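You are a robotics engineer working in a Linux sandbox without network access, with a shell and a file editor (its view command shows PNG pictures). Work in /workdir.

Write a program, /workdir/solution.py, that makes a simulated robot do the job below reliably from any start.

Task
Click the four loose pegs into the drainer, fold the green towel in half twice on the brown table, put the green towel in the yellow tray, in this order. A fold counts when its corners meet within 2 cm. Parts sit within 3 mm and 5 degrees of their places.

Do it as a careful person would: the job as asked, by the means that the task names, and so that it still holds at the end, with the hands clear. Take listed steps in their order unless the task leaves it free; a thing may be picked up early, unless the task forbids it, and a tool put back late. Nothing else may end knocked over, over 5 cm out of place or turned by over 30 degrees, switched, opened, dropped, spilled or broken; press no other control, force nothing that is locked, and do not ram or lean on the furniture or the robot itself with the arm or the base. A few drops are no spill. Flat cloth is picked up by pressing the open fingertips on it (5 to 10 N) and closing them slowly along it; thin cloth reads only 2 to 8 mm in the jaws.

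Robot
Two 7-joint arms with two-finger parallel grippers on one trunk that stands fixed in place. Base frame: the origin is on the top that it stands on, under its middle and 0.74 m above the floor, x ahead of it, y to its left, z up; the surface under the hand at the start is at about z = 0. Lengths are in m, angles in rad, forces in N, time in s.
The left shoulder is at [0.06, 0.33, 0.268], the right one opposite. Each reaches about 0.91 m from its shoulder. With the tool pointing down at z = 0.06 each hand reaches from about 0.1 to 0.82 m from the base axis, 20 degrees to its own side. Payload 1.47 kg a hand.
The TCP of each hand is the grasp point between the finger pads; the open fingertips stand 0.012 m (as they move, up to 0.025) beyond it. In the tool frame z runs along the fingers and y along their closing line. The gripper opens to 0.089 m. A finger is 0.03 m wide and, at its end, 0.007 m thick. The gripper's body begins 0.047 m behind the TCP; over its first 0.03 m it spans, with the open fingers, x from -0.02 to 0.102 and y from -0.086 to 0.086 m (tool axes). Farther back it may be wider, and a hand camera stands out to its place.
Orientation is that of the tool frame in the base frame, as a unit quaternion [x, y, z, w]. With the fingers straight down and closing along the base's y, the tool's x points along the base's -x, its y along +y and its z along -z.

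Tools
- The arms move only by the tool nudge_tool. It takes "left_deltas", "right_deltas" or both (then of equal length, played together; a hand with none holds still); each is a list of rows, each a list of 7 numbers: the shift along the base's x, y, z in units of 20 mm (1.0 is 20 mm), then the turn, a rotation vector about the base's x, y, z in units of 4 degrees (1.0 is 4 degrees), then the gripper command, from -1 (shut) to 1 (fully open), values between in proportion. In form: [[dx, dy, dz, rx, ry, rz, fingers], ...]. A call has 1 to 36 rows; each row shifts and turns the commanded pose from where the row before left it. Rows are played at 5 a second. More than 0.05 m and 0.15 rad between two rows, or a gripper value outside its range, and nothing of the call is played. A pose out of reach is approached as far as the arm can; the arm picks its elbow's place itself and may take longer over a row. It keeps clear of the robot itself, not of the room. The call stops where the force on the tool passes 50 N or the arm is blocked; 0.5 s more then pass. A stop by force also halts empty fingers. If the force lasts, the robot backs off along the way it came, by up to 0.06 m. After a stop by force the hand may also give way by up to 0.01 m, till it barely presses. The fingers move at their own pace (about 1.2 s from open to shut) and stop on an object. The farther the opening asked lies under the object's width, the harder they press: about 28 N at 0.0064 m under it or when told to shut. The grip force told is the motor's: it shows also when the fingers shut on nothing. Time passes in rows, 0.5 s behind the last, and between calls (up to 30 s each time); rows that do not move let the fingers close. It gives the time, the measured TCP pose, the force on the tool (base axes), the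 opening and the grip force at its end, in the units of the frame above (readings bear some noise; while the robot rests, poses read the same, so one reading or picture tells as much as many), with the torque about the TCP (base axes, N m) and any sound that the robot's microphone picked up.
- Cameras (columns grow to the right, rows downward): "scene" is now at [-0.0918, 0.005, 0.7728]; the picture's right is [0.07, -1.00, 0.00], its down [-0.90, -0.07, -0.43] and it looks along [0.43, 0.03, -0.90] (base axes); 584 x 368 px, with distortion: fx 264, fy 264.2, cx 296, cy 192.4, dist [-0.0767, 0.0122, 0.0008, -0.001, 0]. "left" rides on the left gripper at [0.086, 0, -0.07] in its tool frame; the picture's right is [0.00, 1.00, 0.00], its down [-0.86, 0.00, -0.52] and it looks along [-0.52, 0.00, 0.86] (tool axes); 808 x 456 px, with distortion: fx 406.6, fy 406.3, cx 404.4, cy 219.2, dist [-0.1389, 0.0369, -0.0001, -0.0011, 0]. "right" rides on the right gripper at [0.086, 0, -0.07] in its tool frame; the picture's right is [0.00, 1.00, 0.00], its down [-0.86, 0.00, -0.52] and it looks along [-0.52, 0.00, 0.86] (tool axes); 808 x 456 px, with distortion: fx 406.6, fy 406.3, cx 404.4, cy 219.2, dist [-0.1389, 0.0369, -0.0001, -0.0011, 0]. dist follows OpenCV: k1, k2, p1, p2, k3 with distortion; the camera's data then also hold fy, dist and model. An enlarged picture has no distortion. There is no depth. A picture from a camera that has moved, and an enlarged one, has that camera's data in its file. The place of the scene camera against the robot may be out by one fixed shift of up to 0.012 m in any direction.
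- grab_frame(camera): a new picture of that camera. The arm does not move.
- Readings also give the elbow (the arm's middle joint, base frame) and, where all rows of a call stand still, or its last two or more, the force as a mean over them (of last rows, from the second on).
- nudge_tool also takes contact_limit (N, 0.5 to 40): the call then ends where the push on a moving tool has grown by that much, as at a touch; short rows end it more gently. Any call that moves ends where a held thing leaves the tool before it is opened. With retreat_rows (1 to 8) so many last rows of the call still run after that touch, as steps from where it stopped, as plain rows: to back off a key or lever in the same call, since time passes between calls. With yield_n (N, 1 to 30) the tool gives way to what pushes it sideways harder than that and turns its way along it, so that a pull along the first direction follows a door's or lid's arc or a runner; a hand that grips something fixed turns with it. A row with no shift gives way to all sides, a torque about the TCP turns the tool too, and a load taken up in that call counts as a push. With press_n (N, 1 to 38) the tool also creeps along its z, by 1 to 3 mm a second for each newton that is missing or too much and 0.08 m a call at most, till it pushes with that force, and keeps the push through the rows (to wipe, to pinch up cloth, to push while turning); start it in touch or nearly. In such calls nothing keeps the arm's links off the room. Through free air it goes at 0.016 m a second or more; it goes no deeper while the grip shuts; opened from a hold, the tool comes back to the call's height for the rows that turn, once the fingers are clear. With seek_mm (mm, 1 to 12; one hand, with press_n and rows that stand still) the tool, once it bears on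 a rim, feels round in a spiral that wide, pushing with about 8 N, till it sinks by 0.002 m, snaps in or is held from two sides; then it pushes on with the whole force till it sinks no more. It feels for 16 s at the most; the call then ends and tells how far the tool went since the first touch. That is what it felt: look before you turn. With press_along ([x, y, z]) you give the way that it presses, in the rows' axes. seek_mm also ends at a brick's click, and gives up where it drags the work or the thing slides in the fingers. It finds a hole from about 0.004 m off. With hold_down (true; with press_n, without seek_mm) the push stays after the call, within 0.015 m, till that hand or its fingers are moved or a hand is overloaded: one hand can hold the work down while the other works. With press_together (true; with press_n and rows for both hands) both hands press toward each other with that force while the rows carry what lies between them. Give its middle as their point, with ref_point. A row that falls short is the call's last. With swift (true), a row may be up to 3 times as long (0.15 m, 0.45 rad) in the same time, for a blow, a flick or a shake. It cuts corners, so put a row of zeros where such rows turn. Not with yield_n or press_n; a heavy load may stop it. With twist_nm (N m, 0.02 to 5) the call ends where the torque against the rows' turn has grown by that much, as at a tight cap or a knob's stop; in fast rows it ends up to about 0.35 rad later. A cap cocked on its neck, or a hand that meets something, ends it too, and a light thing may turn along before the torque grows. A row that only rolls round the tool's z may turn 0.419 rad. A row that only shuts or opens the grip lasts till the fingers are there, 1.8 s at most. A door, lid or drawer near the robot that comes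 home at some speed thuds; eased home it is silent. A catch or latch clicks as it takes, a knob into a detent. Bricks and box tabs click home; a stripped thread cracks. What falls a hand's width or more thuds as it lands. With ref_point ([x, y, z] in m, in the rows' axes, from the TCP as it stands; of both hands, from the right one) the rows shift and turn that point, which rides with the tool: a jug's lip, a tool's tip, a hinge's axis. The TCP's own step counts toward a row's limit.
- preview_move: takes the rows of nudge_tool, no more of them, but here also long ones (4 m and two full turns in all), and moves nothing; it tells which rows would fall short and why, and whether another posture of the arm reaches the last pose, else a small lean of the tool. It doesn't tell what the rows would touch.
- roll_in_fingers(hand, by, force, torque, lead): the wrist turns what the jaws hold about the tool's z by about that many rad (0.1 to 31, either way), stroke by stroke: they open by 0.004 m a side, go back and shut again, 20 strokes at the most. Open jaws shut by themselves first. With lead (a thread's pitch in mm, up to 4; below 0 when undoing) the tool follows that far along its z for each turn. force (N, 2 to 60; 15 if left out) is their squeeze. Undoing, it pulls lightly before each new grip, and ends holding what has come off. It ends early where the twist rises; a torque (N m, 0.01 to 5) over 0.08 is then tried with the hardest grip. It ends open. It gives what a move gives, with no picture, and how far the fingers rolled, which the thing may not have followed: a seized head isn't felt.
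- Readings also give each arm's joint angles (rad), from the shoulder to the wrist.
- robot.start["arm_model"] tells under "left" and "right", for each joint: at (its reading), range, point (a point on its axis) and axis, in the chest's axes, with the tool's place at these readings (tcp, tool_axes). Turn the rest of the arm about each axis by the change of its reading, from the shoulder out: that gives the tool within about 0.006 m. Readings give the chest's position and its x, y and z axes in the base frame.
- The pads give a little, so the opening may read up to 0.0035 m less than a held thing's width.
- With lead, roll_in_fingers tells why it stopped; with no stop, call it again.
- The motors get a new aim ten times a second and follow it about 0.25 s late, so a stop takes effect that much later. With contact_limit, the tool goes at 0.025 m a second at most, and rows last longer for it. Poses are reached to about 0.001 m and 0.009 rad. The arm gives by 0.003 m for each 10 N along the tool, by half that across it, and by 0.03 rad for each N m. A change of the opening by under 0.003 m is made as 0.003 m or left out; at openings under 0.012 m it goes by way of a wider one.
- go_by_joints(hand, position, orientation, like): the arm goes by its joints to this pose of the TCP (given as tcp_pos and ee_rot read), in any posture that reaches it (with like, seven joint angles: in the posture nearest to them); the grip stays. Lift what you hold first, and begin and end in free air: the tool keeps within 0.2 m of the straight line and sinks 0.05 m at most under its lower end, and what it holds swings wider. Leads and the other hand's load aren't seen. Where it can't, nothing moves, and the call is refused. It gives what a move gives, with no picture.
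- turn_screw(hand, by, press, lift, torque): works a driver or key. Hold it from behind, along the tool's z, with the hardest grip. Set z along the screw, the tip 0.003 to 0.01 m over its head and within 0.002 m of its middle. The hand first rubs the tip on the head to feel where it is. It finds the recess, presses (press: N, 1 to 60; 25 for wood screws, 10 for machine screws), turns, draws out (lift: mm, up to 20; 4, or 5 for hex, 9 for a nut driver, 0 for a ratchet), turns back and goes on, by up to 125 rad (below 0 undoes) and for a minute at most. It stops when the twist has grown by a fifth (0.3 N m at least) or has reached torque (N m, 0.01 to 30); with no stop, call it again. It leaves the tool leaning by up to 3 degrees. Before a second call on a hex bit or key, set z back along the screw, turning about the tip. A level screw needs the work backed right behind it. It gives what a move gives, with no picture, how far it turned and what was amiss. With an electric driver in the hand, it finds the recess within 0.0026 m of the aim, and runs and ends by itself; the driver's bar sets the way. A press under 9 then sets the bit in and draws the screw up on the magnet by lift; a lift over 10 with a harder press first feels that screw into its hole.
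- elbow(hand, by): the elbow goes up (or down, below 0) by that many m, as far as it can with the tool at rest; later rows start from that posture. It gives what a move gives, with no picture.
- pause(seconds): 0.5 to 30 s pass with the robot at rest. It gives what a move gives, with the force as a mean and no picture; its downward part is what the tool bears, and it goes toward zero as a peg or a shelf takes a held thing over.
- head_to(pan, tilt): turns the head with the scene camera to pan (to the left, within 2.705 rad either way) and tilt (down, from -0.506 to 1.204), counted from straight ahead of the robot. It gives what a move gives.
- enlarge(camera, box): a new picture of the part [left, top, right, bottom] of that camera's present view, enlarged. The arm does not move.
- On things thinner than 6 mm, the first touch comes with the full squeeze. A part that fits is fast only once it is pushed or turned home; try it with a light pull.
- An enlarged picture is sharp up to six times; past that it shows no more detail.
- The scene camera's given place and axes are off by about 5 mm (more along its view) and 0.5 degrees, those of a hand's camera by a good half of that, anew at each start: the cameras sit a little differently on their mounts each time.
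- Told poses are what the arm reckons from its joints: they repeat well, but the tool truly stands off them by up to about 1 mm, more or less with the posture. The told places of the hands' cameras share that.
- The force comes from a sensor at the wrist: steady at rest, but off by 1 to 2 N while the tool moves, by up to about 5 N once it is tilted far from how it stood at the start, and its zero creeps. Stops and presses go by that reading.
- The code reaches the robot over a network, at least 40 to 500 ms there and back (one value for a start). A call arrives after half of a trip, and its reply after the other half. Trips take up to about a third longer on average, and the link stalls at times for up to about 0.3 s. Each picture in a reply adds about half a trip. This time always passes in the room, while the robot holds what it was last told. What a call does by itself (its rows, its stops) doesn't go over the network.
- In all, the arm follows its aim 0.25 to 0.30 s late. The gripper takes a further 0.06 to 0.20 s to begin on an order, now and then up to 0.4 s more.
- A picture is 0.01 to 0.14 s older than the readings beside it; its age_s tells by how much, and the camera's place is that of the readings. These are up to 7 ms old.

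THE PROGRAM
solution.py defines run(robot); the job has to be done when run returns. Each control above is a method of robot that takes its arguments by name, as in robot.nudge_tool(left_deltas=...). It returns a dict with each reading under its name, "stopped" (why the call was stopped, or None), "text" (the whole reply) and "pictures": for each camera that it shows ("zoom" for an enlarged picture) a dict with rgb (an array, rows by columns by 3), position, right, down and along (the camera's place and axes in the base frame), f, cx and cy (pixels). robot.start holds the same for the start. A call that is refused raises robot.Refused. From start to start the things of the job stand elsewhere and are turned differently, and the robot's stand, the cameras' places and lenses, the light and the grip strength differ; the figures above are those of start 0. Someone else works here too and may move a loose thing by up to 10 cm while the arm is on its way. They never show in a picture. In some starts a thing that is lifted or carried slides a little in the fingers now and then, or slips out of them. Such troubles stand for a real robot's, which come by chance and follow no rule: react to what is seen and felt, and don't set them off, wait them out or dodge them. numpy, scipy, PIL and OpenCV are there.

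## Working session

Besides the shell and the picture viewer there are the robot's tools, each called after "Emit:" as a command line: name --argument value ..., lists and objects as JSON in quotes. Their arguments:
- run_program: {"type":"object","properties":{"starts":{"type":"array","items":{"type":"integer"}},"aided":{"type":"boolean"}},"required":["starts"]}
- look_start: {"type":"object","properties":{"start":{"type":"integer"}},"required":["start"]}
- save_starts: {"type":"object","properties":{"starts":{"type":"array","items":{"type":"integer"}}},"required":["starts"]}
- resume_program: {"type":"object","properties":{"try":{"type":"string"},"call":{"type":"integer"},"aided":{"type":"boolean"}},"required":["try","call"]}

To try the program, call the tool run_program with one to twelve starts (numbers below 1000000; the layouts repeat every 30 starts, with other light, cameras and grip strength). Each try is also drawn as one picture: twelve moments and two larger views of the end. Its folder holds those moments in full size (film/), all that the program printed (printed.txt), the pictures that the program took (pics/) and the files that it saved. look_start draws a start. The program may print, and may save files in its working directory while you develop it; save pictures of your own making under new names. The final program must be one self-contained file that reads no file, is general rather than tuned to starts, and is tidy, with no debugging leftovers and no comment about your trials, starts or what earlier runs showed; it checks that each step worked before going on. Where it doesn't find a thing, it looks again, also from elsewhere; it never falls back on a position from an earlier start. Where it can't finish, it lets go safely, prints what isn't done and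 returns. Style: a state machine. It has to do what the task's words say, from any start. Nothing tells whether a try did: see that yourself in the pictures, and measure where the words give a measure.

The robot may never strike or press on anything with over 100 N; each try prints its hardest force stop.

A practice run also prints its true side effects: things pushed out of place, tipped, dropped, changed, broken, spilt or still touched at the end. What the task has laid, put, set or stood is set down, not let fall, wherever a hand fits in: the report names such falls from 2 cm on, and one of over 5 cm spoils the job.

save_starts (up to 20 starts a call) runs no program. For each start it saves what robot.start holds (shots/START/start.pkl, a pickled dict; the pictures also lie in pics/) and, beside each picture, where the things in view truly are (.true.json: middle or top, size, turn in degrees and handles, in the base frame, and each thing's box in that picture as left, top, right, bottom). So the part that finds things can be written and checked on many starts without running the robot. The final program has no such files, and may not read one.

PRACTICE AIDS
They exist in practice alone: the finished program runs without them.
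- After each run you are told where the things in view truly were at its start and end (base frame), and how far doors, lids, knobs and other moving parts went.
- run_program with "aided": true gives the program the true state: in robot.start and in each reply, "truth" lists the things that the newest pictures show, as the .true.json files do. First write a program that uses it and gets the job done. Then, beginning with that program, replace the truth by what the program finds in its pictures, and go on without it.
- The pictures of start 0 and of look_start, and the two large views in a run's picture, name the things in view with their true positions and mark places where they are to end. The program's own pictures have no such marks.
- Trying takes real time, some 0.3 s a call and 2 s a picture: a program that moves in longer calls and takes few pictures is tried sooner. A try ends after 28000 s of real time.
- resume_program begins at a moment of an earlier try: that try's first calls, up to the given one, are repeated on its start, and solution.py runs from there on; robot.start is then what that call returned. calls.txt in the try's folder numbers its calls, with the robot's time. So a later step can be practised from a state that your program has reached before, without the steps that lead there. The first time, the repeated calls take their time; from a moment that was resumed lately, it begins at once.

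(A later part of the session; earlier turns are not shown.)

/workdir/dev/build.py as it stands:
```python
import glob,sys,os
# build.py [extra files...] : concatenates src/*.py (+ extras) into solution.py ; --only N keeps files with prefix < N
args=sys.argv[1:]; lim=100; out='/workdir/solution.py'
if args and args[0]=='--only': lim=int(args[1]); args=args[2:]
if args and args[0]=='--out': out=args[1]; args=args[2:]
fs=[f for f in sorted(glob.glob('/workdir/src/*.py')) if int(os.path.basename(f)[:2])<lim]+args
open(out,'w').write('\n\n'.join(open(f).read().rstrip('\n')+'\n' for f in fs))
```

```bash
cd /workdir; cat src/20_motion.py; cat dev/x_cloth.py; cat dev/rec.py; cat dev/st8.py
```

```text
# ---------------------------------------------------------------- moving the arms
class Pose(namedtuple("Pose", "p az lean", defaults=(np.zeros(2),))):
    """The TCP's place; az: where the hand's camera side points; lean: where to and how far the fingers slant."""

    def rotation(self):
        return slant(self.lean) * Rotation.from_euler("yz", [np.pi, self.az - np.pi])


def slant(lean):
    return Rotation.from_rotvec(at(-across(lean), 0.0))


def radial(hand, point):
    """Direction from the arm's base to a point."""
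    return heading(np.asarray(point)[:2] - BASE[hand])


def lean_needed(hand, place):
    """The least outward lean (inward below zero) that keeps the wrist well within reach and the elbow off walls."""
    leans = np.radians(sorted(range(-44, 61, 2), key=abs))
    out = distance(place[:2], BASE[hand]) - WRIST_BACK * np.sin(leans) - WRIST_ASIDE * np.cos(leans)
    up = place[2] - SHOULDER_Z + WRIST_BACK * np.cos(leans) - WRIST_ASIDE * np.sin(leans)
    wrist = np.hypot(out, up)
    spread = np.arccos(np.clip((UPPER_ARM ** 2 + wrist ** 2 - FOREARM ** 2) / (2 * UPPER_ARM * wrist), -1, 1))
    back = -UPPER_ARM * np.cos(np.arctan2(up, out) + spread)
    allowed = ELBOW_ASIDE / max(-SIDE[hand] * np.sin(radial(hand, place)), ELBOW_ASIDE / ELBOW_BACK)
    return leans[np.argmin(np.abs(wrist - np.clip(wrist, *WRIST_RANGE)) + np.maximum(back - allowed, 0))]


def easy(hand, place, az=None):
    """A pose at that place, as upright as the arm's reach allows; unless told, the camera points outward."""
    place, outward = np.asarray(place, float), radial(hand, place)
    return Pose(place, outward if az is None else az, lean_needed(hand, place) * direction(outward))


def raised(hand, pose, z):
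    """The pose at another height, leaning as much more as the arm needs there."""
    return Pose(at(pose.p, z), pose.az, pose.lean + easy(hand, at(pose.p, z)).lean)


def unwound(hand, pose):
    """The same pose, its azimuth counted so that the last joint never has to pass its stop."""
    outward = radial(hand, pose.p)
    return pose._replace(az=outward + wrap(pose.az - outward))


def blend(a, b, share):
    return Pose(*(x + (y - x) * share for x, y in zip(a, b)))


def swing(hand, start, end, count=None):
    """Poses that lead from start to end round the arm's own base instead of across it."""
    first, turn = radial(hand, start.p), wrap(radial(hand, end.p) - radial(hand, start.p))
    count = count or int(abs(turn) / 0.45) + 1
    end, poses = unwound(hand, end), []
    for share in np.arange(1, count + 1) / count:
        reach = np.interp(share, (0, 1), [distance(pose.p[:2], BASE[hand]) for pose in (start, end)])
        pose = blend(start, end, share)
        poses.append(pose._replace(p=at(BASE[hand] + reach * direction(first + share * turn), pose.p[2])))
    return poses


class Arms:
    """The robot's controls, with the newest readings kept."""

    def __init__(self, robot):
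        self.robot = robot
        self.reading = robot.start
        self.heard = ""
        self.mount = {hand: np.zeros(6) for hand in HANDS}
        self.asked = {hand: 0.0 if self.squeeze(hand) > 3 else self.opening(hand) for hand in HANDS}

    def call(self, control, **arguments):
        try:
            reply = getattr(self.robot, control)(**arguments)
        except self.robot.Refused as refusal:
            raise Setback(f"{control} was refused: {refusal}") from None
        if "left_tcp_pos" in reply:
            self.reading = reply
        self.heard += str(reply.get("heard", ""))
        return reply

    # readings
    def place(self, hand):
        return np.array(self.reading[hand + "_tcp_pos"], float)

    def rotation(self, hand):
        return Rotation.from_quat(self.reading[hand + "_ee_rot"])

    def force(self, hand):
        return np.array(self.reading[hand + "_ft_force"], float)

    def opening(self, hand):
        return float(self.reading[hand + "_gripper_width"])

    def squeeze(self, hand):
        return float(self.reading[hand + "_grasp_force"])

    def pose(self, hand):
        place, fingers = self.place(hand), self.rotation(hand).apply(UP)
        lean = unit(fingers[:2]) * np.arctan2(np.hypot(*fingers[:2]), -fingers[2])
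        az = heading((slant(lean).inv() * self.rotation(hand)).apply((1.0, 0.0, 0.0)))
        wound = radial(hand, place) + SIDE[hand] * self.reading[hand + "_joint angles"][6]
        return Pose(place, wound + wrap(az - wound), lean)

    # pictures
    def picture(self, camera):
        return self.call("grab_frame", camera=camera)["pictures"][camera]

    def look(self, camera):
        picture = self.picture(camera)
        return hand_view(picture, self.place(camera), self.mount[camera]) if camera in HANDS else View(picture)

    def enlarge(self, camera, view, points, margin):
        """An enlarged picture of the part of the present view that holds the points."""
        pixels = view.project(points)
        low = np.clip(pixels.min(0) - margin, 0, view.size - 24)
        high = np.clip(pixels.max(0) + margin, low + 20, view.size - 1)
        reply = self.call("enlarge", camera=camera, box=[int(v) for v in (*low, *high)])
        return View(reply["pictures"]["zoom"], view.shift, view.turn)

    # moves
    def _rows(self, ways, step):
        """Rows that take each hand through its poses, all hands in step."""
        tracks = {hand: [self.pose(hand)] for hand in ways}
        for stage in zip(*ways.values()):
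            legs = {hand: (tracks[hand][-1], unwound(hand, pose)) for hand, pose in zip(ways, stage)}
            length = max(max(distance(a.p, b.p) / step, np.hypot(b.az - a.az, distance(a.lean, b.lean)) / (3.2 * step))
                         for a, b in legs.values())
            count = max(1, int(np.ceil(length - 0.02)))
            for hand, (a, b) in legs.items():
                tracks[hand] += [blend(a, b, k / count) for k in range(1, count + 1)]
        rows = {}
        for hand, track in tracks.items():
            turns = [self.rotation(hand)] + [pose.rotation() for pose in track[1:]]
            fingers = self.fingers(self.asked[hand])
            rows[hand] = [[*((b.p - a.p) / ROW_SHIFT), *((s * r.inv()).as_rotvec() / ROW_TURN), fingers]
                          for a, b, r, s in zip(track, track[1:], turns, turns[1:])]
        return rows

    @staticmethod
    def fingers(opening):
        return float(np.clip(2 * opening / MAX_OPENING - 1, -1, 1))

    def play(self, rows, **options):
        """Plays rows; tells whether they ended at a touch that was asked for."""
        for first in range(0, len(next(iter(rows.values()))), MAX_ROWS):
            part = {hand + "_deltas": np.array(part[first:first + MAX_ROWS], float).tolist()
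                    for hand, part in rows.items()}
            reply = self.call("nudge_tool", **part, **options)
            if reply["stopped"]:
                if "as much as was asked" in reply["stopped"]:
                    return True
                raise (Slipped if "left the tool" in reply["stopped"] else Setback)(reply["stopped"])
        return False

    def travel(self, ways, step=0.045, openings=None, slack=0.004, **options):
        """Moves one or both hands through lists of poses; tells whether a touch ended the move."""
        self.asked.update(openings or {})
        for _ in range(2):
            if self.play(self._rows(ways, step), **options):
                return True
            ways = {hand: way[-1:] for hand, way in ways.items() if distance(self.place(hand), way[-1].p) > slack}
            if not ways:
                return False
        raise Setback(f"the {' and '.join(ways)} hand fell short of its aim")

    def go(self, hand, *poses, opening=None, **options):
        return self.travel({hand: poses}, openings=None if opening is None else {hand: opening}, **options)

    def swing_to(self, hand, pose, *then, **options):
        return self.go(hand, *swing(hand, self.pose(hand), pose), *then, **options)

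    def press(self, hand, force, rows, shift=(0.0, 0.0)):
        """Pushes straight down with that force, meanwhile shifting sideways."""
        row = [*(np.asarray(shift) / rows / ROW_SHIFT), 0, 0, 0, 0, self.fingers(self.asked[hand])]
        self.play({hand: [row] * rows}, press_n=force, press_along=[0, 0, -1])

    def shifted(self, hand, shift):
        pose = self.pose(hand)
        return pose._replace(p=pose.p + np.asarray(shift, float))

    def grip(self, openings):
        self.asked.update(openings)
        for _ in range(2):
            with contextlib.suppress(Slipped):
                return self.play({hand: [[0] * 6 + [self.fingers(opening)]] for hand, opening in openings.items()})

    def ease_fingers(self, towards, widths, **options):
        """Takes the fingers slowly through these openings; the finger on the side toward stays where it is."""
        self.asked.update({hand: widths[-1] for hand in towards})
        with contextlib.suppress(Slipped):
            self.play({hand: [[*(toward * (before - width) / 2 / ROW_SHIFT), 0, 0, 0, 0, self.fingers(width)]
                              for before, width in zip([widths[0], *widths], widths)]
                       for hand, toward in towards.items()}, **options)

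    def steer(self, hand, steps, **options):
        """Plays one row for each pair of a pose and an opening."""
        poses = [self.pose(hand)] + [unwound(hand, pose) for pose, _ in steps]
        turns = [self.rotation(hand)] + [pose.rotation() for pose in poses[1:]]
        self.asked[hand] = steps[-1][1]
        with contextlib.suppress(Slipped):
            self.play({hand: [[*((b.p - a.p) / ROW_SHIFT), *((s * r.inv()).as_rotvec() / ROW_TURN), self.fingers(opening)]
                              for a, b, r, s, (_, opening) in zip(poses, poses[1:], turns, turns[1:], steps)]},
                      **options)

    def raise_elbows(self):
        """Brings an elbow that has drifted to the side, where there may be a wall, back over its arm."""
        for hand in HANDS:
            aside = across(direction(radial(hand, self.place(hand)))) @ (self.reading[hand + "_elbow"][:2] - BASE[hand])
            if abs(aside) > 0.08:
                was, tcp = np.array(self.reading[hand + "_elbow"]), self.place(hand)
                self.call("elbow", hand=hand, by=0.25)
                note("elbow", hand, aside, was, np.array(self.reading[hand + "_elbow"]), self.place(hand) - tcp)

    def reachable(self, ways):
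        """Asks the robot whether the hands can go through these poses from where they are."""
        rows = self._rows(ways, 0.3)
        try:
            reply = self.call("preview_move", **{hand + "_deltas": np.array(part).tolist() for hand, part in rows.items()})
        except Setback:
            return False
        return "fall short" not in reply["text"]

    def take_posture(self, hand, pose):
        """Goes to a pose by the joints, into the posture with the elbow straight up."""
        outward = radial(hand, pose.p)
        like = [-SIDE[hand] * outward, -0.5, 0.0, 2.1, 0.0, 1.4, SIDE[hand] * wrap(pose.az - outward)]
        reply = self.call("go_by_joints", hand=hand, position=pose.p.tolist(),
                          orientation=pose.rotation().as_quat().tolist(), like=like)
        if reply["stopped"]:
            raise Setback(reply["stopped"])
import time as _tm, traceback, base64; _t0=_tm.time()
RESUME=None; FORCE_REGRIP=False; P=dict(); TIME_LIMIT=640; STOP_AT=()
def _plain(v): return ('Box',tuple(v)) if isinstance(v,Box) else ('State',v.__name__) if callable(v) else v
class Dev(Job):
    def trace(self,state):
        note('state',state.__name__,int(_tm.time()-_t0))
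        d={k:_plain(v) for k,v in self.__dict__.items() if k not in('arms','head_view')}
        with open('states.pkl','ab') as f: _pk.dump(dict(call=_n[2],state=state.__name__,job=d,mount=self.arms.mount,asked=dict(self.arms.asked)),f)
        if state.__name__ in('put_down','clear_peg_hand'): self.arms.look('scene'); note_truth(self.arms)
        if state.__name__=='next_peg': P['deaf']=False
        if state.__name__ in STOP_AT: raise SystemExit
    def restore(self):
        s=_pk.loads(base64.b64decode(RESUME[min(RESUME,key=lambda t:abs(t-self.arms.reading['t']))])); _n[2]=s['call']
        self.__dict__.update({k:Box(*v[1]) if isinstance(v,tuple) and v[0]=='Box' else getattr(self,v[1]) if isinstance(v,tuple) and v[0]=='State' else v for k,v in s['job'].items()})
        self.arms.mount,self.arms.asked=s['mount'],s['asked']
        self.arms.call('pause',seconds=.5); self.head_view=self.arms.look('scene'); return getattr(self,s['state'])
DEAF=0.0
def run(robot):
    rng=np.random.default_rng(int(robot.start['pictures']['scene']['rgb'].sum()) if not RESUME else 0); P['deaf']=rng.random()<DEAF
    j=Dev(robot)
    try: j.work(j.restore() if RESUME else j.begin)
    except SystemExit: pass
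    except Exception: note(traceback.format_exc())
# development recorder: note() log + every view pickled
import pickle as _pk, os as _os
_log=open('log.txt','w'); _n=[0,0.0,0]; _el=open('elbows.txt','w')
def _fmt(x):
    if isinstance(x,(float,np.floating)): return f'{x:.4g}'
    if isinstance(x,np.ndarray): return np.array2string(x,precision=4,suppress_small=True,separator=',',max_line_width=999).replace(' ','').replace('\n','')
    if isinstance(x,(tuple,list)): return '('+' '.join(_fmt(y) for y in x)+')'
    if isinstance(x,dict): return '{'+' '.join(f'{k}:{_fmt(y)}' for k,y in x.items())+'}'
    return str(x)
def note(*a): print(f'c{_n[2]} t{_n[1]:.0f} v{_n[0]}',*map(_fmt,a),file=_log,flush=True)
_call=Arms.call
def _rec_call(self,control,**kw):
    _n[2]+=1
    r=_call(self,control,**kw); _n[1]=r.get('t',_n[1])
    if 'left_elbow' in r: print(_n[2],control,*(_fmt(np.round(np.array(r[h+k]),2)) for h in HANDS for k in('_tcp_pos','_elbow','_joint angles')),file=_el,flush=True)
    if r.get('heard') and control!='x': note('heard',r['heard'])
    if r.get('stopped') and 'as much as' not in r['stopped']: note('stopped',r['stopped'])
    if control in('grab_frame','enlarge'):
        _n[0]+=1; cam=kw['camera']; pic=dict(list(r['pictures'].values())[0]); pic['rgb']=cv2.imencode('.jpg',np.ascontiguousarray(pic['rgb']),[cv2.IMWRITE_JPEG_QUALITY,97,cv2.IMWRITE_JPEG_SAMPLING_FACTOR,cv2.IMWRITE_JPEG_SAMPLING_FACTOR_444])[1]
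        with open('views.pkl','ab') as f: _pk.dump(dict(n=_n[0],call=_n[2],cam=cam,zoom=control=='enlarge',pic=pic,mount=self.mount.get(cam),tcp={h:self.place(h) for h in HANDS},pose={h:tuple(self.pose(h)) for h in HANDS},w={h:self.opening(h) for h in HANDS},truth=r.get('truth')),f)
    return r
Arms.call=_rec_call
def own_corners(arms):
    return _last.get('own')
_last={}
_call2=Arms.call
def _truth_call(self,control,**kw):
    r=_call2(self,control,**kw)
    for t in r.get('truth') or []:
        if 'own_corners' in t and control in('grab_frame','enlarge'): _last['own']=np.array(t['own_corners']); _last['t']=t
    return r
Arms.call=_truth_call
def note_truth(arms):
    if 'own' in _last: note('  TRUTH',_last['own'],'open',_last['t'].get('lies_open'),'top',_last['t'].get('top_z'),'tcp',[arms.place(h) for h in HANDS])
def true_near(corner):
    if corner is None or 'own' not in _last: return ''
    d=np.linalg.norm(_last['own'][:,:2]-corner.tip,axis=1); return f'true#{d.argmin()} {d.min()*1000:.0f}mm z{_last["own"][d.argmin(),2]:.3f}'
import time as _tm; _t0=_tm.time()
# per fold attempt: the four corners before fold 1 (height), after fold 1, after fold 2 and in the tray
import re,glob,sys,numpy as np,itertools
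def spread(C): return max(np.linalg.norm(a-b) for a,b in itertools.combinations(C,2))*1000
for run in sys.argv[1:]:
  for f in sorted(glob.glob(f'/workdir/runs/{run}*/log.txt')):
    L=[l.split() for l in open(f)]; raw=open(f).read().split('\n'); far={}; cur=None; st=None; rows=[]; flat=None
    for p,l in zip(L,raw):
        if len(p)<5: continue
        if p[3]=='state':
            st=p[4]
            if st=='fold_once': cur=dict(far=dict(far),flat=flat,v=p[2]); rows.append(cur)
            if st=='size_up': cur=None
        if p[3]=='far' and 'true' in l: far[p[5]]=(int(re.search(r'true#(\d)',l)[1]),round(1000*float(re.search(r'\] \((\S+)',l)[1])),int(re.search(r' (\d+)mm',l)[1]),round(1000*float(re.search(r'z(\S+)\)',l)[1])))
        if p[3]=='TRUTH':
            C=np.array(eval(p[4]))
            if st=='size_up': flat=C
            if cur is not None: cur[st]=C
        if cur is not None and p[3]=='end' and p[4] in('left','right'): cur.setdefault('hand',p[4])
        if cur is not None and p[3:5]==['end','held']: cur.setdefault('held',[]).append(round(float(p[5])*1000,1))
        if cur is not None and p[3]=='excess': cur['ex']=round(float(p[4])*1000)
        if cur is not None and p[3]=='overhang': cur['o'+st]=round(float(p[4])*1000)
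    for r in rows:
        if 'hand' not in r: continue
        A=r['far'][r['hand']]; B=r['far']['left' if r['hand']=='right' else 'right']; a,b=A[0],B[0]; an,bn=a^1,b^1; s=1 if r['hand']=='left' else -1
        d=lambda C,i,j:'(%3.0f %3.0f %3.0f)'%tuple((C[i]-C[j])*(1000,1000*s,1000))
        o=f"{f.split('/')[-2][9:]} {r['v']} Afar g{A[1]} d{A[2]} z{A[3]:<2} Bfar g{B[1]} d{B[2]} z{B[3]:<2} nearz {r['flat'][an,2]*1000:2.0f} {r['flat'][bn,2]*1000:2.0f}"
        if 'draw_back' in r: o+=f" |F1 A{d(r['draw_back'],a,an)} B{d(r['draw_back'],b,bn)} o{r.get('ofold_twice')} ex{r.get('ex')}"
        for k in('fold_twice','check_towel'):
            if k in r and spread(r[k])<90: o+=f" |{spread(r[k]):2.0f} xy{spread(r[k][:,:2]):2.0f} top-bot{d(r[k],a,b)}"
        print(o,'o',r.get('ocarry'),r.get('held'))
```

```bash
cd /workdir; python dev/st8.py 064 065 066; python dev/sq.py 066; cat dev/ed.py; cat dev/c.sh
```

```text
300 room SZ n w2.4 T n w3.2 O s291 E SZ h13 IRON n w1.9 n T n w4.9 O s331 E h0 w2.4 O s338 SZ h13 w1.6 n w3.2 T h3 w2.4 O s380 E SZ n w2.4 T n w2.7 O s364 SZ h1 w2.4 h2 w2.4 O s348 SZ h0 w2.4 h2 w2.4 O s350 SZ f0 f1 w2.4/2.4 F1 draw_back o12 F2 o12 carry !the_towel_did_not_fold! PD room
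303 room SZ n w5.1 T h2 w2.7 O s364 E h4 w2.4 O s341 SZ h3 w2.4 h15 IRON h16 w2.7 O s404 E h0 w2.4 O s346 SZ f0 f0 w2.4/2.4 F1 draw_back o22 o20 F2 o19 carry o9 check_towel towel_done tidy_up
304 room SZ h0 none n w3.5 T n w1.6 n w1.9 O s326 SZ h11 IRON h0 w3.2 h0 w2.4 O s349 SZ n w2.4 h2 w2.4 O s327 SZ h1 w2.4 h1 w2.4 O s352 SZ f2 f0 w2.4/2.4 F1 draw_back o19 F2 o18 carry o26 check_towel towel_done tidy_up
306 room SZ n w8.4 T n w4.9 O s302 SZ n w3.5 T h11 IRON h11 w2.3 O s311 E h0 w0.0 h0 w2.3 O s327 SZ n h2 w2.3 T n w1.7 h4 w2.3 O s384 E h1 w2.3 O s368 SZ f0 f0 h4 w2.9 h2 w2.3 O s354 SZ f0 f0 w2.3/2.3 F1 draw_back o14 F2 o14 carry o22 check_towel towel_done tidy_up
307 room SZ n n w4.0 T n w2.9 O s315 SZ h2 w2.4 h0 w2.4 O s350 SZ f8 f0 w2.4/2.4 F1 draw_back o14 F2 o13 !the_folded_towel's_end_was! PD room SZ n w1.9 h6 w4.5 O s388 SZ h3 w2.4 none T n w2.4 O s296 E SZ h3 w2.4 n T h5 w2.4 O s400 E h2 w2.4 O s345 SZ f0 f1 w2.4/2.4 F1 draw_back o21 o18 F2 o18 carry o-8 !the_towel's_end_does_not! PD room
308 room SZ n w6.8 T n w0.0 n w7.6 O s317 E n SZ n w6.4 n T n w4.4 O s351 E SZ n w2.0 none T h1 w2.4 O s360 E SZ n w2.4 h6 w2.4 O s295 SZ n w9.2 T n w5.2 O s386 E h3 w2.4 O s343 SZ n w2.0 h0 w2.4 O s296 SZ h0 w2.4 h5 w2.4 O s342 SZ f2 f14 IRON f13 h2 w2.4 T n w5.6 O s346
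309 room SZ n w4.1 T h0 w3.6 O s334 E SZ h4 w2.4 n T n w1.7 n w2.4 O s395 E h0 w2.9 O s351 SZ f0 f0 w2.4/2.4 F1 draw_back o19 F2 o18 carry o12 check_towel !the_towel_in_the_tray! PD room SZ h7 w1.9 T NOTAIL SZ n w2.9 T n w2.9 O s310 E h0 w2.4 O s313 SZ h5 w2.4 T n w2.9 O s337 E h0 w2.4 O s356
310 room SZ n w5.9 T h17 IRON n w2.3 O s333 E SZ n w3.6 h14 IRON h13 w2.3 O s310 SZ h2 w2.3 h2 w2.3 O s350 SZ f0 f4 w2.3/2.3 F1 draw_back o15 F2 o15 carry o25 check_towel !the_towel_in_the_tray! PD room SZ h1 w2.0 T NOTAIL SZ n w11.5 T n w2.9 O s362 E h9 IRON h3 w2.3 O s326 SZ h17 IRON h3 w2.3 h6 w2.3 O s352
312 room SZ n w6.4 T n w3.6 O s343 E h3 w2.4 O s334 SZ n w2.8 h0 w2.4 O s382 SZ n w12.0 n T n w3.2 O s392 E h0 w2.4 O s329 SZ n w2.0 h16 IRON h17 w2.4 O s325 SZ h1 w2.4 h2 w2.4 O s348 SZ f0 f2 w2.4/2.4 F1 draw_back o14 F2 o14 carry o26 check_towel towel_done tidy_up
313 room SZ none n w6.8 T h13 IRON h6 w2.4 O s380 E h0 w2.4 O s341 SZ h0 w2.4 h6 w2.8 O s352 SZ f0 f2 w2.4/2.4 F1 draw_back o12 F2 o12 carry o24 check_towel towel_done tidy_up
315 room SZ n w2.8 T n w6.7 O s330 E h0 w2.0 O s343 SZ h0 w2.5 h4 w2.5 O s349 SZ f0 f4 w2.5/2.5 F1 draw_back o16 F2 o14 carry o25 check_towel towel_done tidy_up
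317 room SZ n w7.0 T n w4.4 O s324 SZ n w6.7 T n w1.9 O s297 SZ n w3.0 h2 w2.2 O s331 SZ h0 w2.2 h2 w2.2 O s350 SZ f0 f1 h3 w2.2 h0 w2.2 O s352 SZ h0 w2.2 none T n w2.2 O s374 E h4 w2.2 O s351 SZ f0 f0 w2.2/2.2 F1 draw_back o12 F2 o12 carry o20 check_towel !the_towel_in_the_tray! PD room SZ h1 w2.2 T NOTAIL
def sub(f,a,b):
    f='/workdir/'+f; s=open(f).read(); assert s.count(a)==1,(f,a,s.count(a)); open(f,'w').write(s.replace(a,b))
def between(f,a,b,new):
    f='/workdir/'+f; s=open(f).read(); assert s.count(a)==1,(f,a,s.count(a)); i=s.index(a); j=s.index(b,i) if b else len(s); open(f,'w').write(s[:i]+new+s[j:])
cd /workdir; python dev/build.py dev/rec.py dev/x_cloth.py $X; python dev/res.py $R >/dev/null; [ -n "$1" ] && echo "$1" >> solution.py; python -m py_compile solution.pyTraceback (most recent call last):
  File "/workdir/dev/st8.py", line 24, in <module>
    A=r['far'][r['hand']]; B=r['far']['left' if r['hand']=='right' else 'right']; a,b=A[0],B[0]; an,bn=a^1,b^1; s=1 if r['hand']=='left' else -1
      ~~~~~~~~^^^^^^^^^^^
KeyError: 'left'
```

```bash
cd /workdir; python dev/st8.py 065 066; ls runs | tail -30 | tr '\n' ' '
```

```text
271 v45 Afar g0 d3 z1  Bfar g0 d5 z1  nearz 15  9 |F1 A(  6  -1  -2) B(  6   0  -1) o8 ex-4 |10 xy 8 top-bot( -6   4   7) | 9 xy 7 top-bot( -6   4   5) o 23 [2.4, 5.7]
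272 v53 Afar g0 d4 z1  Bfar g2 d4 z1  nearz  6  9 |F1 A(  7   5   1) B(  7   7  -4) o10 ex0 |11 xy10 top-bot(  3 -10   3) o 2 [2.5]
274 v44 Afar g0 d3 z1  Bfar g0 d3 z1  nearz  3  2 |F1 A(  3  27  -6) B(  5   8  -4) oNone exNone o None None
275 v64 Afar g0 d2 z7  Bfar g0 d7 z6  nearz  3  4 |F1 A(  3  -2  -3) B(  6  -4   0) o10 ex-5 |12 xy10 top-bot( -6  -1  10) |12 xy10 top-bot( -7   2   9) o 22 [2.4, 4.4]
278 v51 Afar g0 d4 z5  Bfar g1 d1 z1  nearz 16  9 |F1 A( -9  22  -1) B(  5   3  -2) o12 exNone o None [0.0]
278 v81 Afar g1 d10 z19 Bfar g0 d3 z4  nearz  9  3 |F1 A(  9  -1 -11) B(  6  -6   0) o11 ex-6 |32 xy21 top-bot(  4  18  26) |31 xy21 top-bot(  1  18  25) o 24 [2.8, 5.9]
281 v39 Afar g3 d2 z1  Bfar g0 d4 z8  nearz  4  3 |F1 A(  3  -8  -9) B(  9  -9 -10) oNone exNone o None None
284 v43 Afar g1 d1 z1  Bfar g0 d6 z1  nearz 10  4 |F1 A(  4   1 -14) B(  6  -3  -4) oNone exNone o None None
297 v59 Afar g0 d2 z2  Bfar g0 d3 z1  nearz 10  3 |F1 A(  6   0  -3) B(  6  -1  -1) o12 ex-4 |10 xy 5 top-bot( -1   1   9) |10 xy 5 top-bot( -2   3   9) o 24 [2.7, 4.6]
300 v72 Afar g0 d3 z2  Bfar g1 d0 z1  nearz  9 10 |F1 A(  5   2  -1) B(  5   1   0) o12 ex-8 |10 xy 9 top-bot( -5   0   7) o None [2.4]
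303 v48 Afar g0 d7 z1  Bfar g0 d3 z1  nearz  6 12 |F1 A( 41   0 -12) B(  9  11   5) o19 ex1 |37 xy28 top-bot( 17  -6  24) |17 xy 6 top-bot(  1   3  17) o 9 [6.8, 4.1]
304 v55 Afar g0 d2 z1  Bfar g2 d3 z1  nearz  6  5 |F1 A(  8   2  -4) B( 10  -2   0) o18 ex-8 | 9 xy 9 top-bot( -2   5   4) | 7 xy 6 top-bot( -1   4   4) o 26 [2.7, 6.5]
306 v66 Afar g0 d3 z1  Bfar g0 d4 z1  nearz  3 15 |F1 A(  1   8  -9) B( -1   0  -2) o14 ex-1 |11 xy 4 top-bot(  1  -3  11) |10 xy 3 top-bot( -1  -1  10) o 22 [2.9, 4.3]
307 v43 Afar g8 d17 z14 Bfar g0 d5 z1  nearz  2  3 |F1 A( 57 -39 -15) B( 16  -9   0) o13 exNone o None [1.9]
307 v80 Afar g0 d1 z1  Bfar g1 d5 z1  nearz 15  4 |F1 A( -1   1  -3) B(  5  -1 -10) o18 ex3 |25 xy24 top-bot( -4 -20   7) o -8 [2.9]
309 v48 Afar g0 d3 z8  Bfar g0 d6 z8  nearz 15  5 |F1 A(  6 -10   9) B(  5   3  -2) o18 ex0 |21 xy18 top-bot( 10   7  15) |18 xy16 top-bot(  7   8  13) o 12 [2.9, 10.8]
310 v49 Afar g0 d4 z6  Bfar g4 d4 z1  nearz 14  9 |F1 A(  3   2  -7) B( 12   7  -1) o15 ex0 |13 xy12 top-bot(  4  -9   8) |10 xy 9 top-bot(  2  -5   8) o 25 [2.9, 4.3]
312 v65 Afar g0 d0 z1  Bfar g2 d1 z1  nearz  2  3 |F1 A(  5  10 -15) B(  6  -2  -6) o14 ex-8 |12 xy 7 top-bot( -2   4  11) |21 xy20 top-bot( -8  18   6) o 26 [2.8, 14.0]
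313 v46 Afar g2 d11 z19 Bfar g0 d4 z2  nearz 11  2 |F1 A(  9  -1  -4) B(  3  -8  -6) o12 ex-7 |25 xy16 top-bot(  8  12  21) |23 xy14 top-bot(  5  11  20) o 24 [2.8, 5.2]
315 v44 Afar g4 d11 z14 Bfar g0 d4 z2  nearz  4  8 |F1 A( 14  -1 -10) B(  6  -8  -1) o14 ex-7 |23 xy19 top-bot(  8  13  17) |23 xy19 top-bot(  5  13  17) o 25 [2.8, 4.8]
317 v70 Afar g0 d3 z4  Bfar g0 d2 z4  nearz 12  6 |F1 A(  8   1  -4) B(  6   1  -1) o12 ex-2 |15 xy12 top-bot( -8   6   9) |22 xy19 top-bot(-13  14  11) o 20 [3.0, 10.4]
064_start253 064_start255 064_start257 064_start259 064_start262 064_start267 065_start270 065_start271 065_start272 065_start274 065_start275 065_start276 065_start278 065_start280 065_start281 065_start284 065_start286 065_start297 066_start300 066_start303 066_start304 066_start306 066_start307 066_start308 066_start309 066_start310 066_start312 066_start313 066_start315 066_start317 
```

```bash
cd /workdir; for s in 312 317 309 304; do echo == $s; awk '/state carry/{f=1} f{print} /state (tidy_up|put_down)/{f=0}' runs/066_start$s/log.txt | cut -c1-230 | grep -v elbow | head -14; done
```

```text
== 312
c405 t719 v77 state carry 1681
c408 t723 v78   TRUTH [[0.324,0.073,0.001],[0.318,0.075,0.002],[0.317,0.072,0.003],[0.322,0.077,0.012]] open 0.25 top 0.032 tcp ([0.4701,0.1602,0.4003] [0.3603,-0.3895,0.2602])
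c408 t723 v78 box ([0.3867,0.1177] 1.571 [0.1035,0.1515]) width 0.1465
c411 t726 v79 end left [0.3835,0.2457]
c411 t726 v79 overhang 0.0255
c416 t736 v80 end held 0.014
c417 t736 v81   TRUTH [[0.324,0.073,0.001],[0.318,0.075,0.002],[0.317,0.072,0.003],[0.322,0.077,0.011]] open 0.24 top 0.046 tcp ([0.3832,0.2386,0.0463] [0.3602,-0.3897,0.2602])
c420 t743 v82   TRUTH [[0.312,0.247,0.005],[0.308,0.249,0.005],[0.304,0.252,0.005],[0.304,0.266,0.011]] open 0.26 top 0.038 tcp ([0.3684,0.4236,0.037] [0.3602,-0.3897,0.2602])
c422 t748 v82 state check_towel 1748
c426 t754 v83 packet ([0.3701,0.3407] 1.597 [0.1923,0.1481]) 0.02692 -0.02165
c426 t754 v83   TRUTH [[0.312,0.246,0.005],[0.308,0.248,0.005],[0.304,0.25,0.005],[0.304,0.264,0.011]] open 0.26 top 0.03 tcp ([0.448,0.3552,0.3302] [0.3601,-0.39,0.2602])
c426 t754 v83 state towel_done 1754
c426 t754 v83 state tidy_up 1754
== 317
c420 t682 v81 state carry 1600
c423 t685 v82   TRUTH [[0.286,0.017,0.01],[0.282,0.014,0.01],[0.288,0.01,0.003],[0.294,0.011,0.001]] open 0.26 top 0.033 tcp ([0.4479,0.0998,0.3999] [0.3605,-0.4493,0.2596])
c423 t685 v82 box ([0.3554,0.0548] 1.571 [0.1125,0.1545]) width 0.15
c426 t688 v83 end left [0.3636,0.1828]
c426 t688 v83 overhang 0.0205
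c431 t697 v84 end held 0.0104
c432 t697 v85   TRUTH [[0.286,0.017,0.01],[0.282,0.014,0.01],[0.288,0.01,0.003],[0.294,0.011,0.001]] open 0.25 top 0.045 tcp ([0.3645,0.1801,0.0467] [0.3603,-0.4495,0.2596])
c435 t703 v86   TRUTH [[0.275,0.203,0.016],[0.28,0.19,0.014],[0.284,0.188,0.007],[0.288,0.189,0.005]] open 0.26 top 0.031 tcp ([0.3454,0.3719,0.0361] [0.3603,-0.4495,0.2596])
c437 t707 v86 state check_towel 1658
c441 t712 v87 packet ([0.3438,0.279] 1.571 [0.204,0.161]) 0.02905 -0.01503
c441 t712 v87   TRUTH [[0.275,0.203,0.016],[0.28,0.19,0.014],[0.284,0.188,0.007],[0.288,0.189,0.005]] open 0.27 top 0.024 tcp ([0.4243,0.2819,0.33] [0.3603,-0.4495,0.2596])
c441 t712 v87 SETBACK the towel in the tray is not neatly folded
c441 t712 v87 state put_down 1663
== 309
c300 t498 v60 state carry 1138
c303 t501 v61   TRUTH [[0.316,0.208,0.016],[0.304,0.202,0.015],[0.3,0.199,0.005],[0.306,0.201,0.001]] open 0.25 top 0.035 tcp ([0.4701,0.2953,0.4002] [0.3599,-0.2549,0.2605])
c303 t501 v61 box ([0.3665,0.2483] 1.543 [0.1163,0.1444]) width 0.1422
c306 t505 v62 end left [0.3801,0.3684]
c306 t505 v62 overhang 0.0125
c311 t515 v63 end held 0.0108
c312 t515 v64   TRUTH [[0.316,0.208,0.016],[0.304,0.202,0.015],[0.3,0.199,0.005],[0.306,0.201,0.001]] open 0.25 top 0.042 tcp ([0.3796,0.3734,0.0466] [0.3598,-0.255,0.2605])
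c315 t520 v65   TRUTH [[0.305,0.403,0.018],[0.298,0.393,0.018],[0.293,0.391,0.008],[0.297,0.394,0.005]] open 0.26 top 0.027 tcp ([0.3662,0.5731,0.0363] [0.3598,-0.255,0.2605])
c317 t525 v65 state check_towel 1191
c322 t534 v66 packet ([0.3658,0.4762] 1.571 [0.205,0.155]) 0.02721 -0.01802
c322 t534 v66   TRUTH [[0.304,0.402,0.018],[0.298,0.392,0.017],[0.293,0.391,0.008],[0.297,0.394,0.005]] open 0.27 top 0.023 tcp ([0.4365,0.5222,0.33] [0.3598,-0.255,0.2605])
c322 t534 v66 SETBACK the towel in the tray is not neatly folded
c322 t534 v66 state put_down 1198
== 304
c351 t530 v67 state carry 1195
c354 t534 v68   TRUTH [[0.31,-0.274,0.002],[0.315,-0.28,0.005],[0.317,-0.275,0.001],[0.309,-0.278,0.001]] open 0.25 top 0.036 tcp ([0.3599,0.2198,0.2602] [0.4703,-0.3651,0.4001])
c354 t534 v68 box ([0.38,-0.3205] 1.571 [0.105,0.144]) width 0.1427
c357 t537 v69 end right [0.3845,-0.4495]
c357 t537 v69 overhang 0.0255
c362 t551 v70 end held 0.0065
c363 t551 v71   TRUTH [[0.31,-0.274,0.002],[0.315,-0.28,0.005],[0.317,-0.275,0.001],[0.309,-0.278,0.001]] open 0.24 top 0.049 tcp ([0.3599,0.2198,0.2602] [0.384,-0.4412,0.0468])
c366 t556 v72   TRUTH [[0.295,-0.458,0.007],[0.299,-0.463,0.009],[0.3,-0.459,0.005],[0.294,-0.461,0.006]] open 0.25 top 0.038 tcp ([0.3599,0.2198,0.2602] [0.3654,-0.6292,0.0361])
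c368 t560 v72 state check_towel 1264
c373 t567 v73 packet ([0.3633,-0.549] 1.561 [0.1942,0.1424]) 0.02675 -0.02572
c373 t567 v73   TRUTH [[0.295,-0.458,0.007],[0.299,-0.463,0.009],[0.3,-0.459,0.005],[0.294,-0.461,0.006]] open 0.27 top 0.019 tcp ([0.3599,0.2198,0.2602] [0.4295,-0.6004,0.3302])
c373 t567 v73 state towel_done 1269
c373 t567 v73 state tidy_up 1269
```

```bash
cd /workdir/dev; cat vw.py; python vw.py 3 640 066_start312:81-83 066_start317:85-87 066_start309:64-66
```

```text
# vw.py cols width run:n,n,n run:n ...  -> view/a.png  (true corners marked when known)
from sv import *; from mont import *
ns=load_src(); ims=[];lab=[]; w=int(sys.argv[2])
for a in sys.argv[3:]:
    run,ns_=a.split(':'); R=recs(run); idx=[]
    for n in ns_.split(','): idx+=list(range(int(n.split('-')[0]),int(n.split('-')[-1])+1))
    for n in idx:
        if n in R:
            im=R[n]['pic']['rgb'][:,:,::-1].copy(); k=w/im.shape[1]; im=cv2.resize(im,(w,int(k*im.shape[0])),interpolation=cv2.INTER_AREA)
            for t in R[n].get('truth') or []:
                if 'own_corners' in t:
                    for i,p in enumerate(view_of(ns,R[n]).project(np.array(t['own_corners']))*k):
                        if abs(p).max()<3000: p=tuple(int(v) for v in p); cv2.circle(im,p,3,(0,0,255),-1); cv2.putText(im,str(i),(p[0]+4,p[1]),0,.45,(255,255,255),1)
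            ims.append(im); lab.append(f"{run.split('start')[-1]}:{n} {R[n]['cam']}")
cv2.imwrite('/workdir/view/a.png',mont(ims,int(sys.argv[1]),lab))
```

View /workdir/view/a.png

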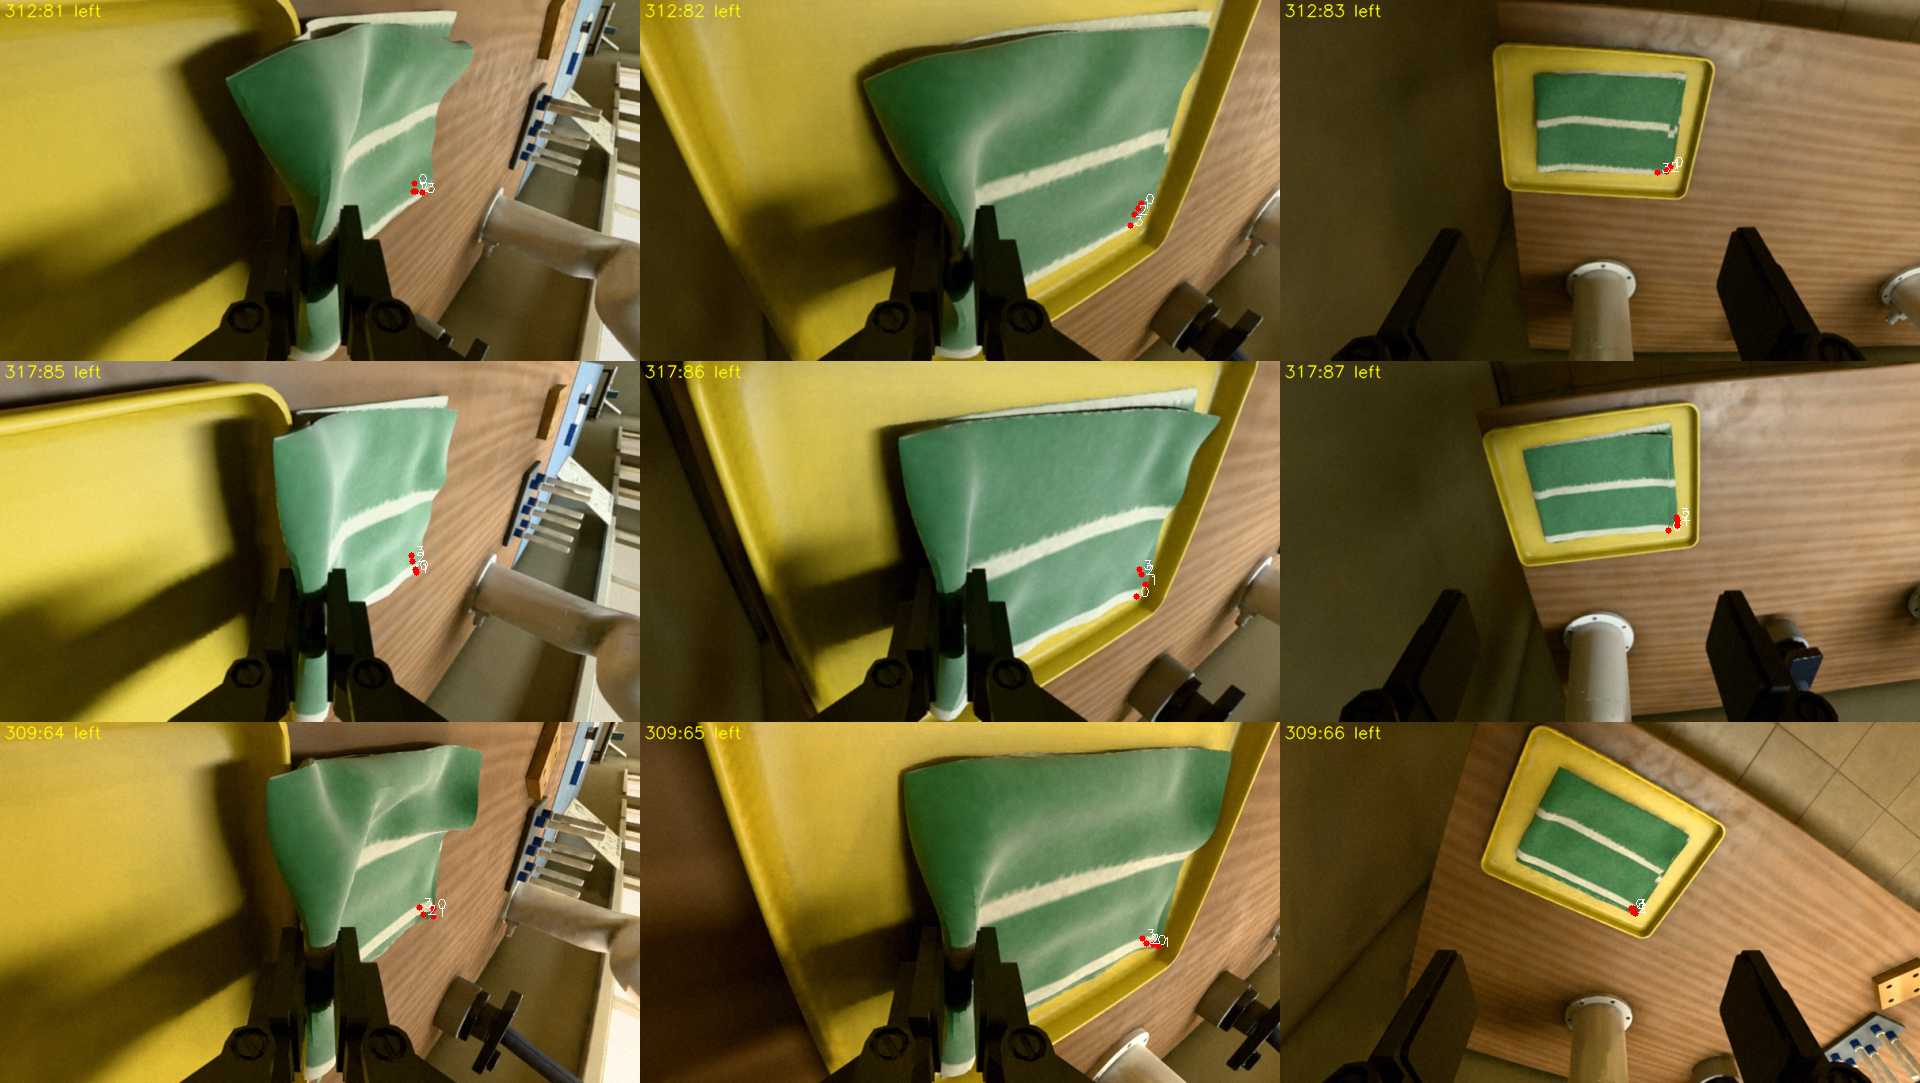

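```bash
cd /workdir; awk '/SETBACK/{f=1} f{print}' runs/066_start317/log.txt | cut -c1-210 | grep -v elbow | head -40; cd dev; python vw.py 3 640 066_start317:88-96
```

```text
c441 t712 v87 SETBACK the towel in the tray is not neatly folded
c441 t712 v87 state put_down 1663
c442 t712 v88   TRUTH [[0.275,0.203,0.016],[0.28,0.19,0.014],[0.284,0.188,0.007],[0.288,0.189,0.005]] open 0.27 top 0.024 tcp ([0.4243,0.2819,0.33] [0.3603,-0.4495,0.2596])
c449 t720 v88 state make_room 1669
c449 t720 v88 plan 0.4376 -0.07 tray ([0.3452,0.292] 1.574 [0.26,0.2]) -> [0.3456,0.29]
c452 t724 v89 tray now [-0.0011,0.002] 0.003657
c452 t724 v89 state size_up 1673
c454 t726 v90   TRUTH [[0.275,0.203,0.016],[0.28,0.19,0.014],[0.284,0.188,0.007],[0.288,0.189,0.005]] open 0.27 top 0.024 tcp ([0.3594,0.3101,0.2599] [0.3605,-0.4493,0.2599])
c456 t728 v91   TRUTH [[0.275,0.203,0.016],[0.28,0.19,0.014],[0.284,0.188,0.007],[0.288,0.189,0.005]] open 0.27 top 0.024 tcp ([0.4555,0.3638,0.3998] [0.3605,-0.4493,0.2599])
c457 t729 v91 edge ([0.4196,0.2838] 1.667 [0.2106,0.1989]) 0.03231 {left:inf right:inf}
c459 t732 v92 corner left ([0.4115,0.3823] -2.3 1.797) ([0.3601,0.3667] -1.597) 0.001405 true#0 225mm z0.016
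c465 t746 v92 nipped (left) (0.0346 0.0092 0.0078) w (0.0022) ([0.3599,0.3666,0.0334])
c465 t746 v92 state take_tail 1726
c470 t762 v93   TRUTH [[0.312,0.222,0.029],[0.286,0.136,0.001],[0.264,0.046,0.006],[0.291,0.103,0.002]] open 0.18 top 0.182 tcp ([0.2882,0.1742,0.1902] [0.4478,-0.1409,0.3998])
c471 t765 v93 no tail
c484 t782 v94 tray now [0.1076,0.1901] 1.021
c488 t789 v94 rim [0.4432,0.2924,0.036] 1.567 0.003 [0.7,0.1,0.6]
c496 t807 v95 tray now [0.0001,0.0006] 0.00625
```

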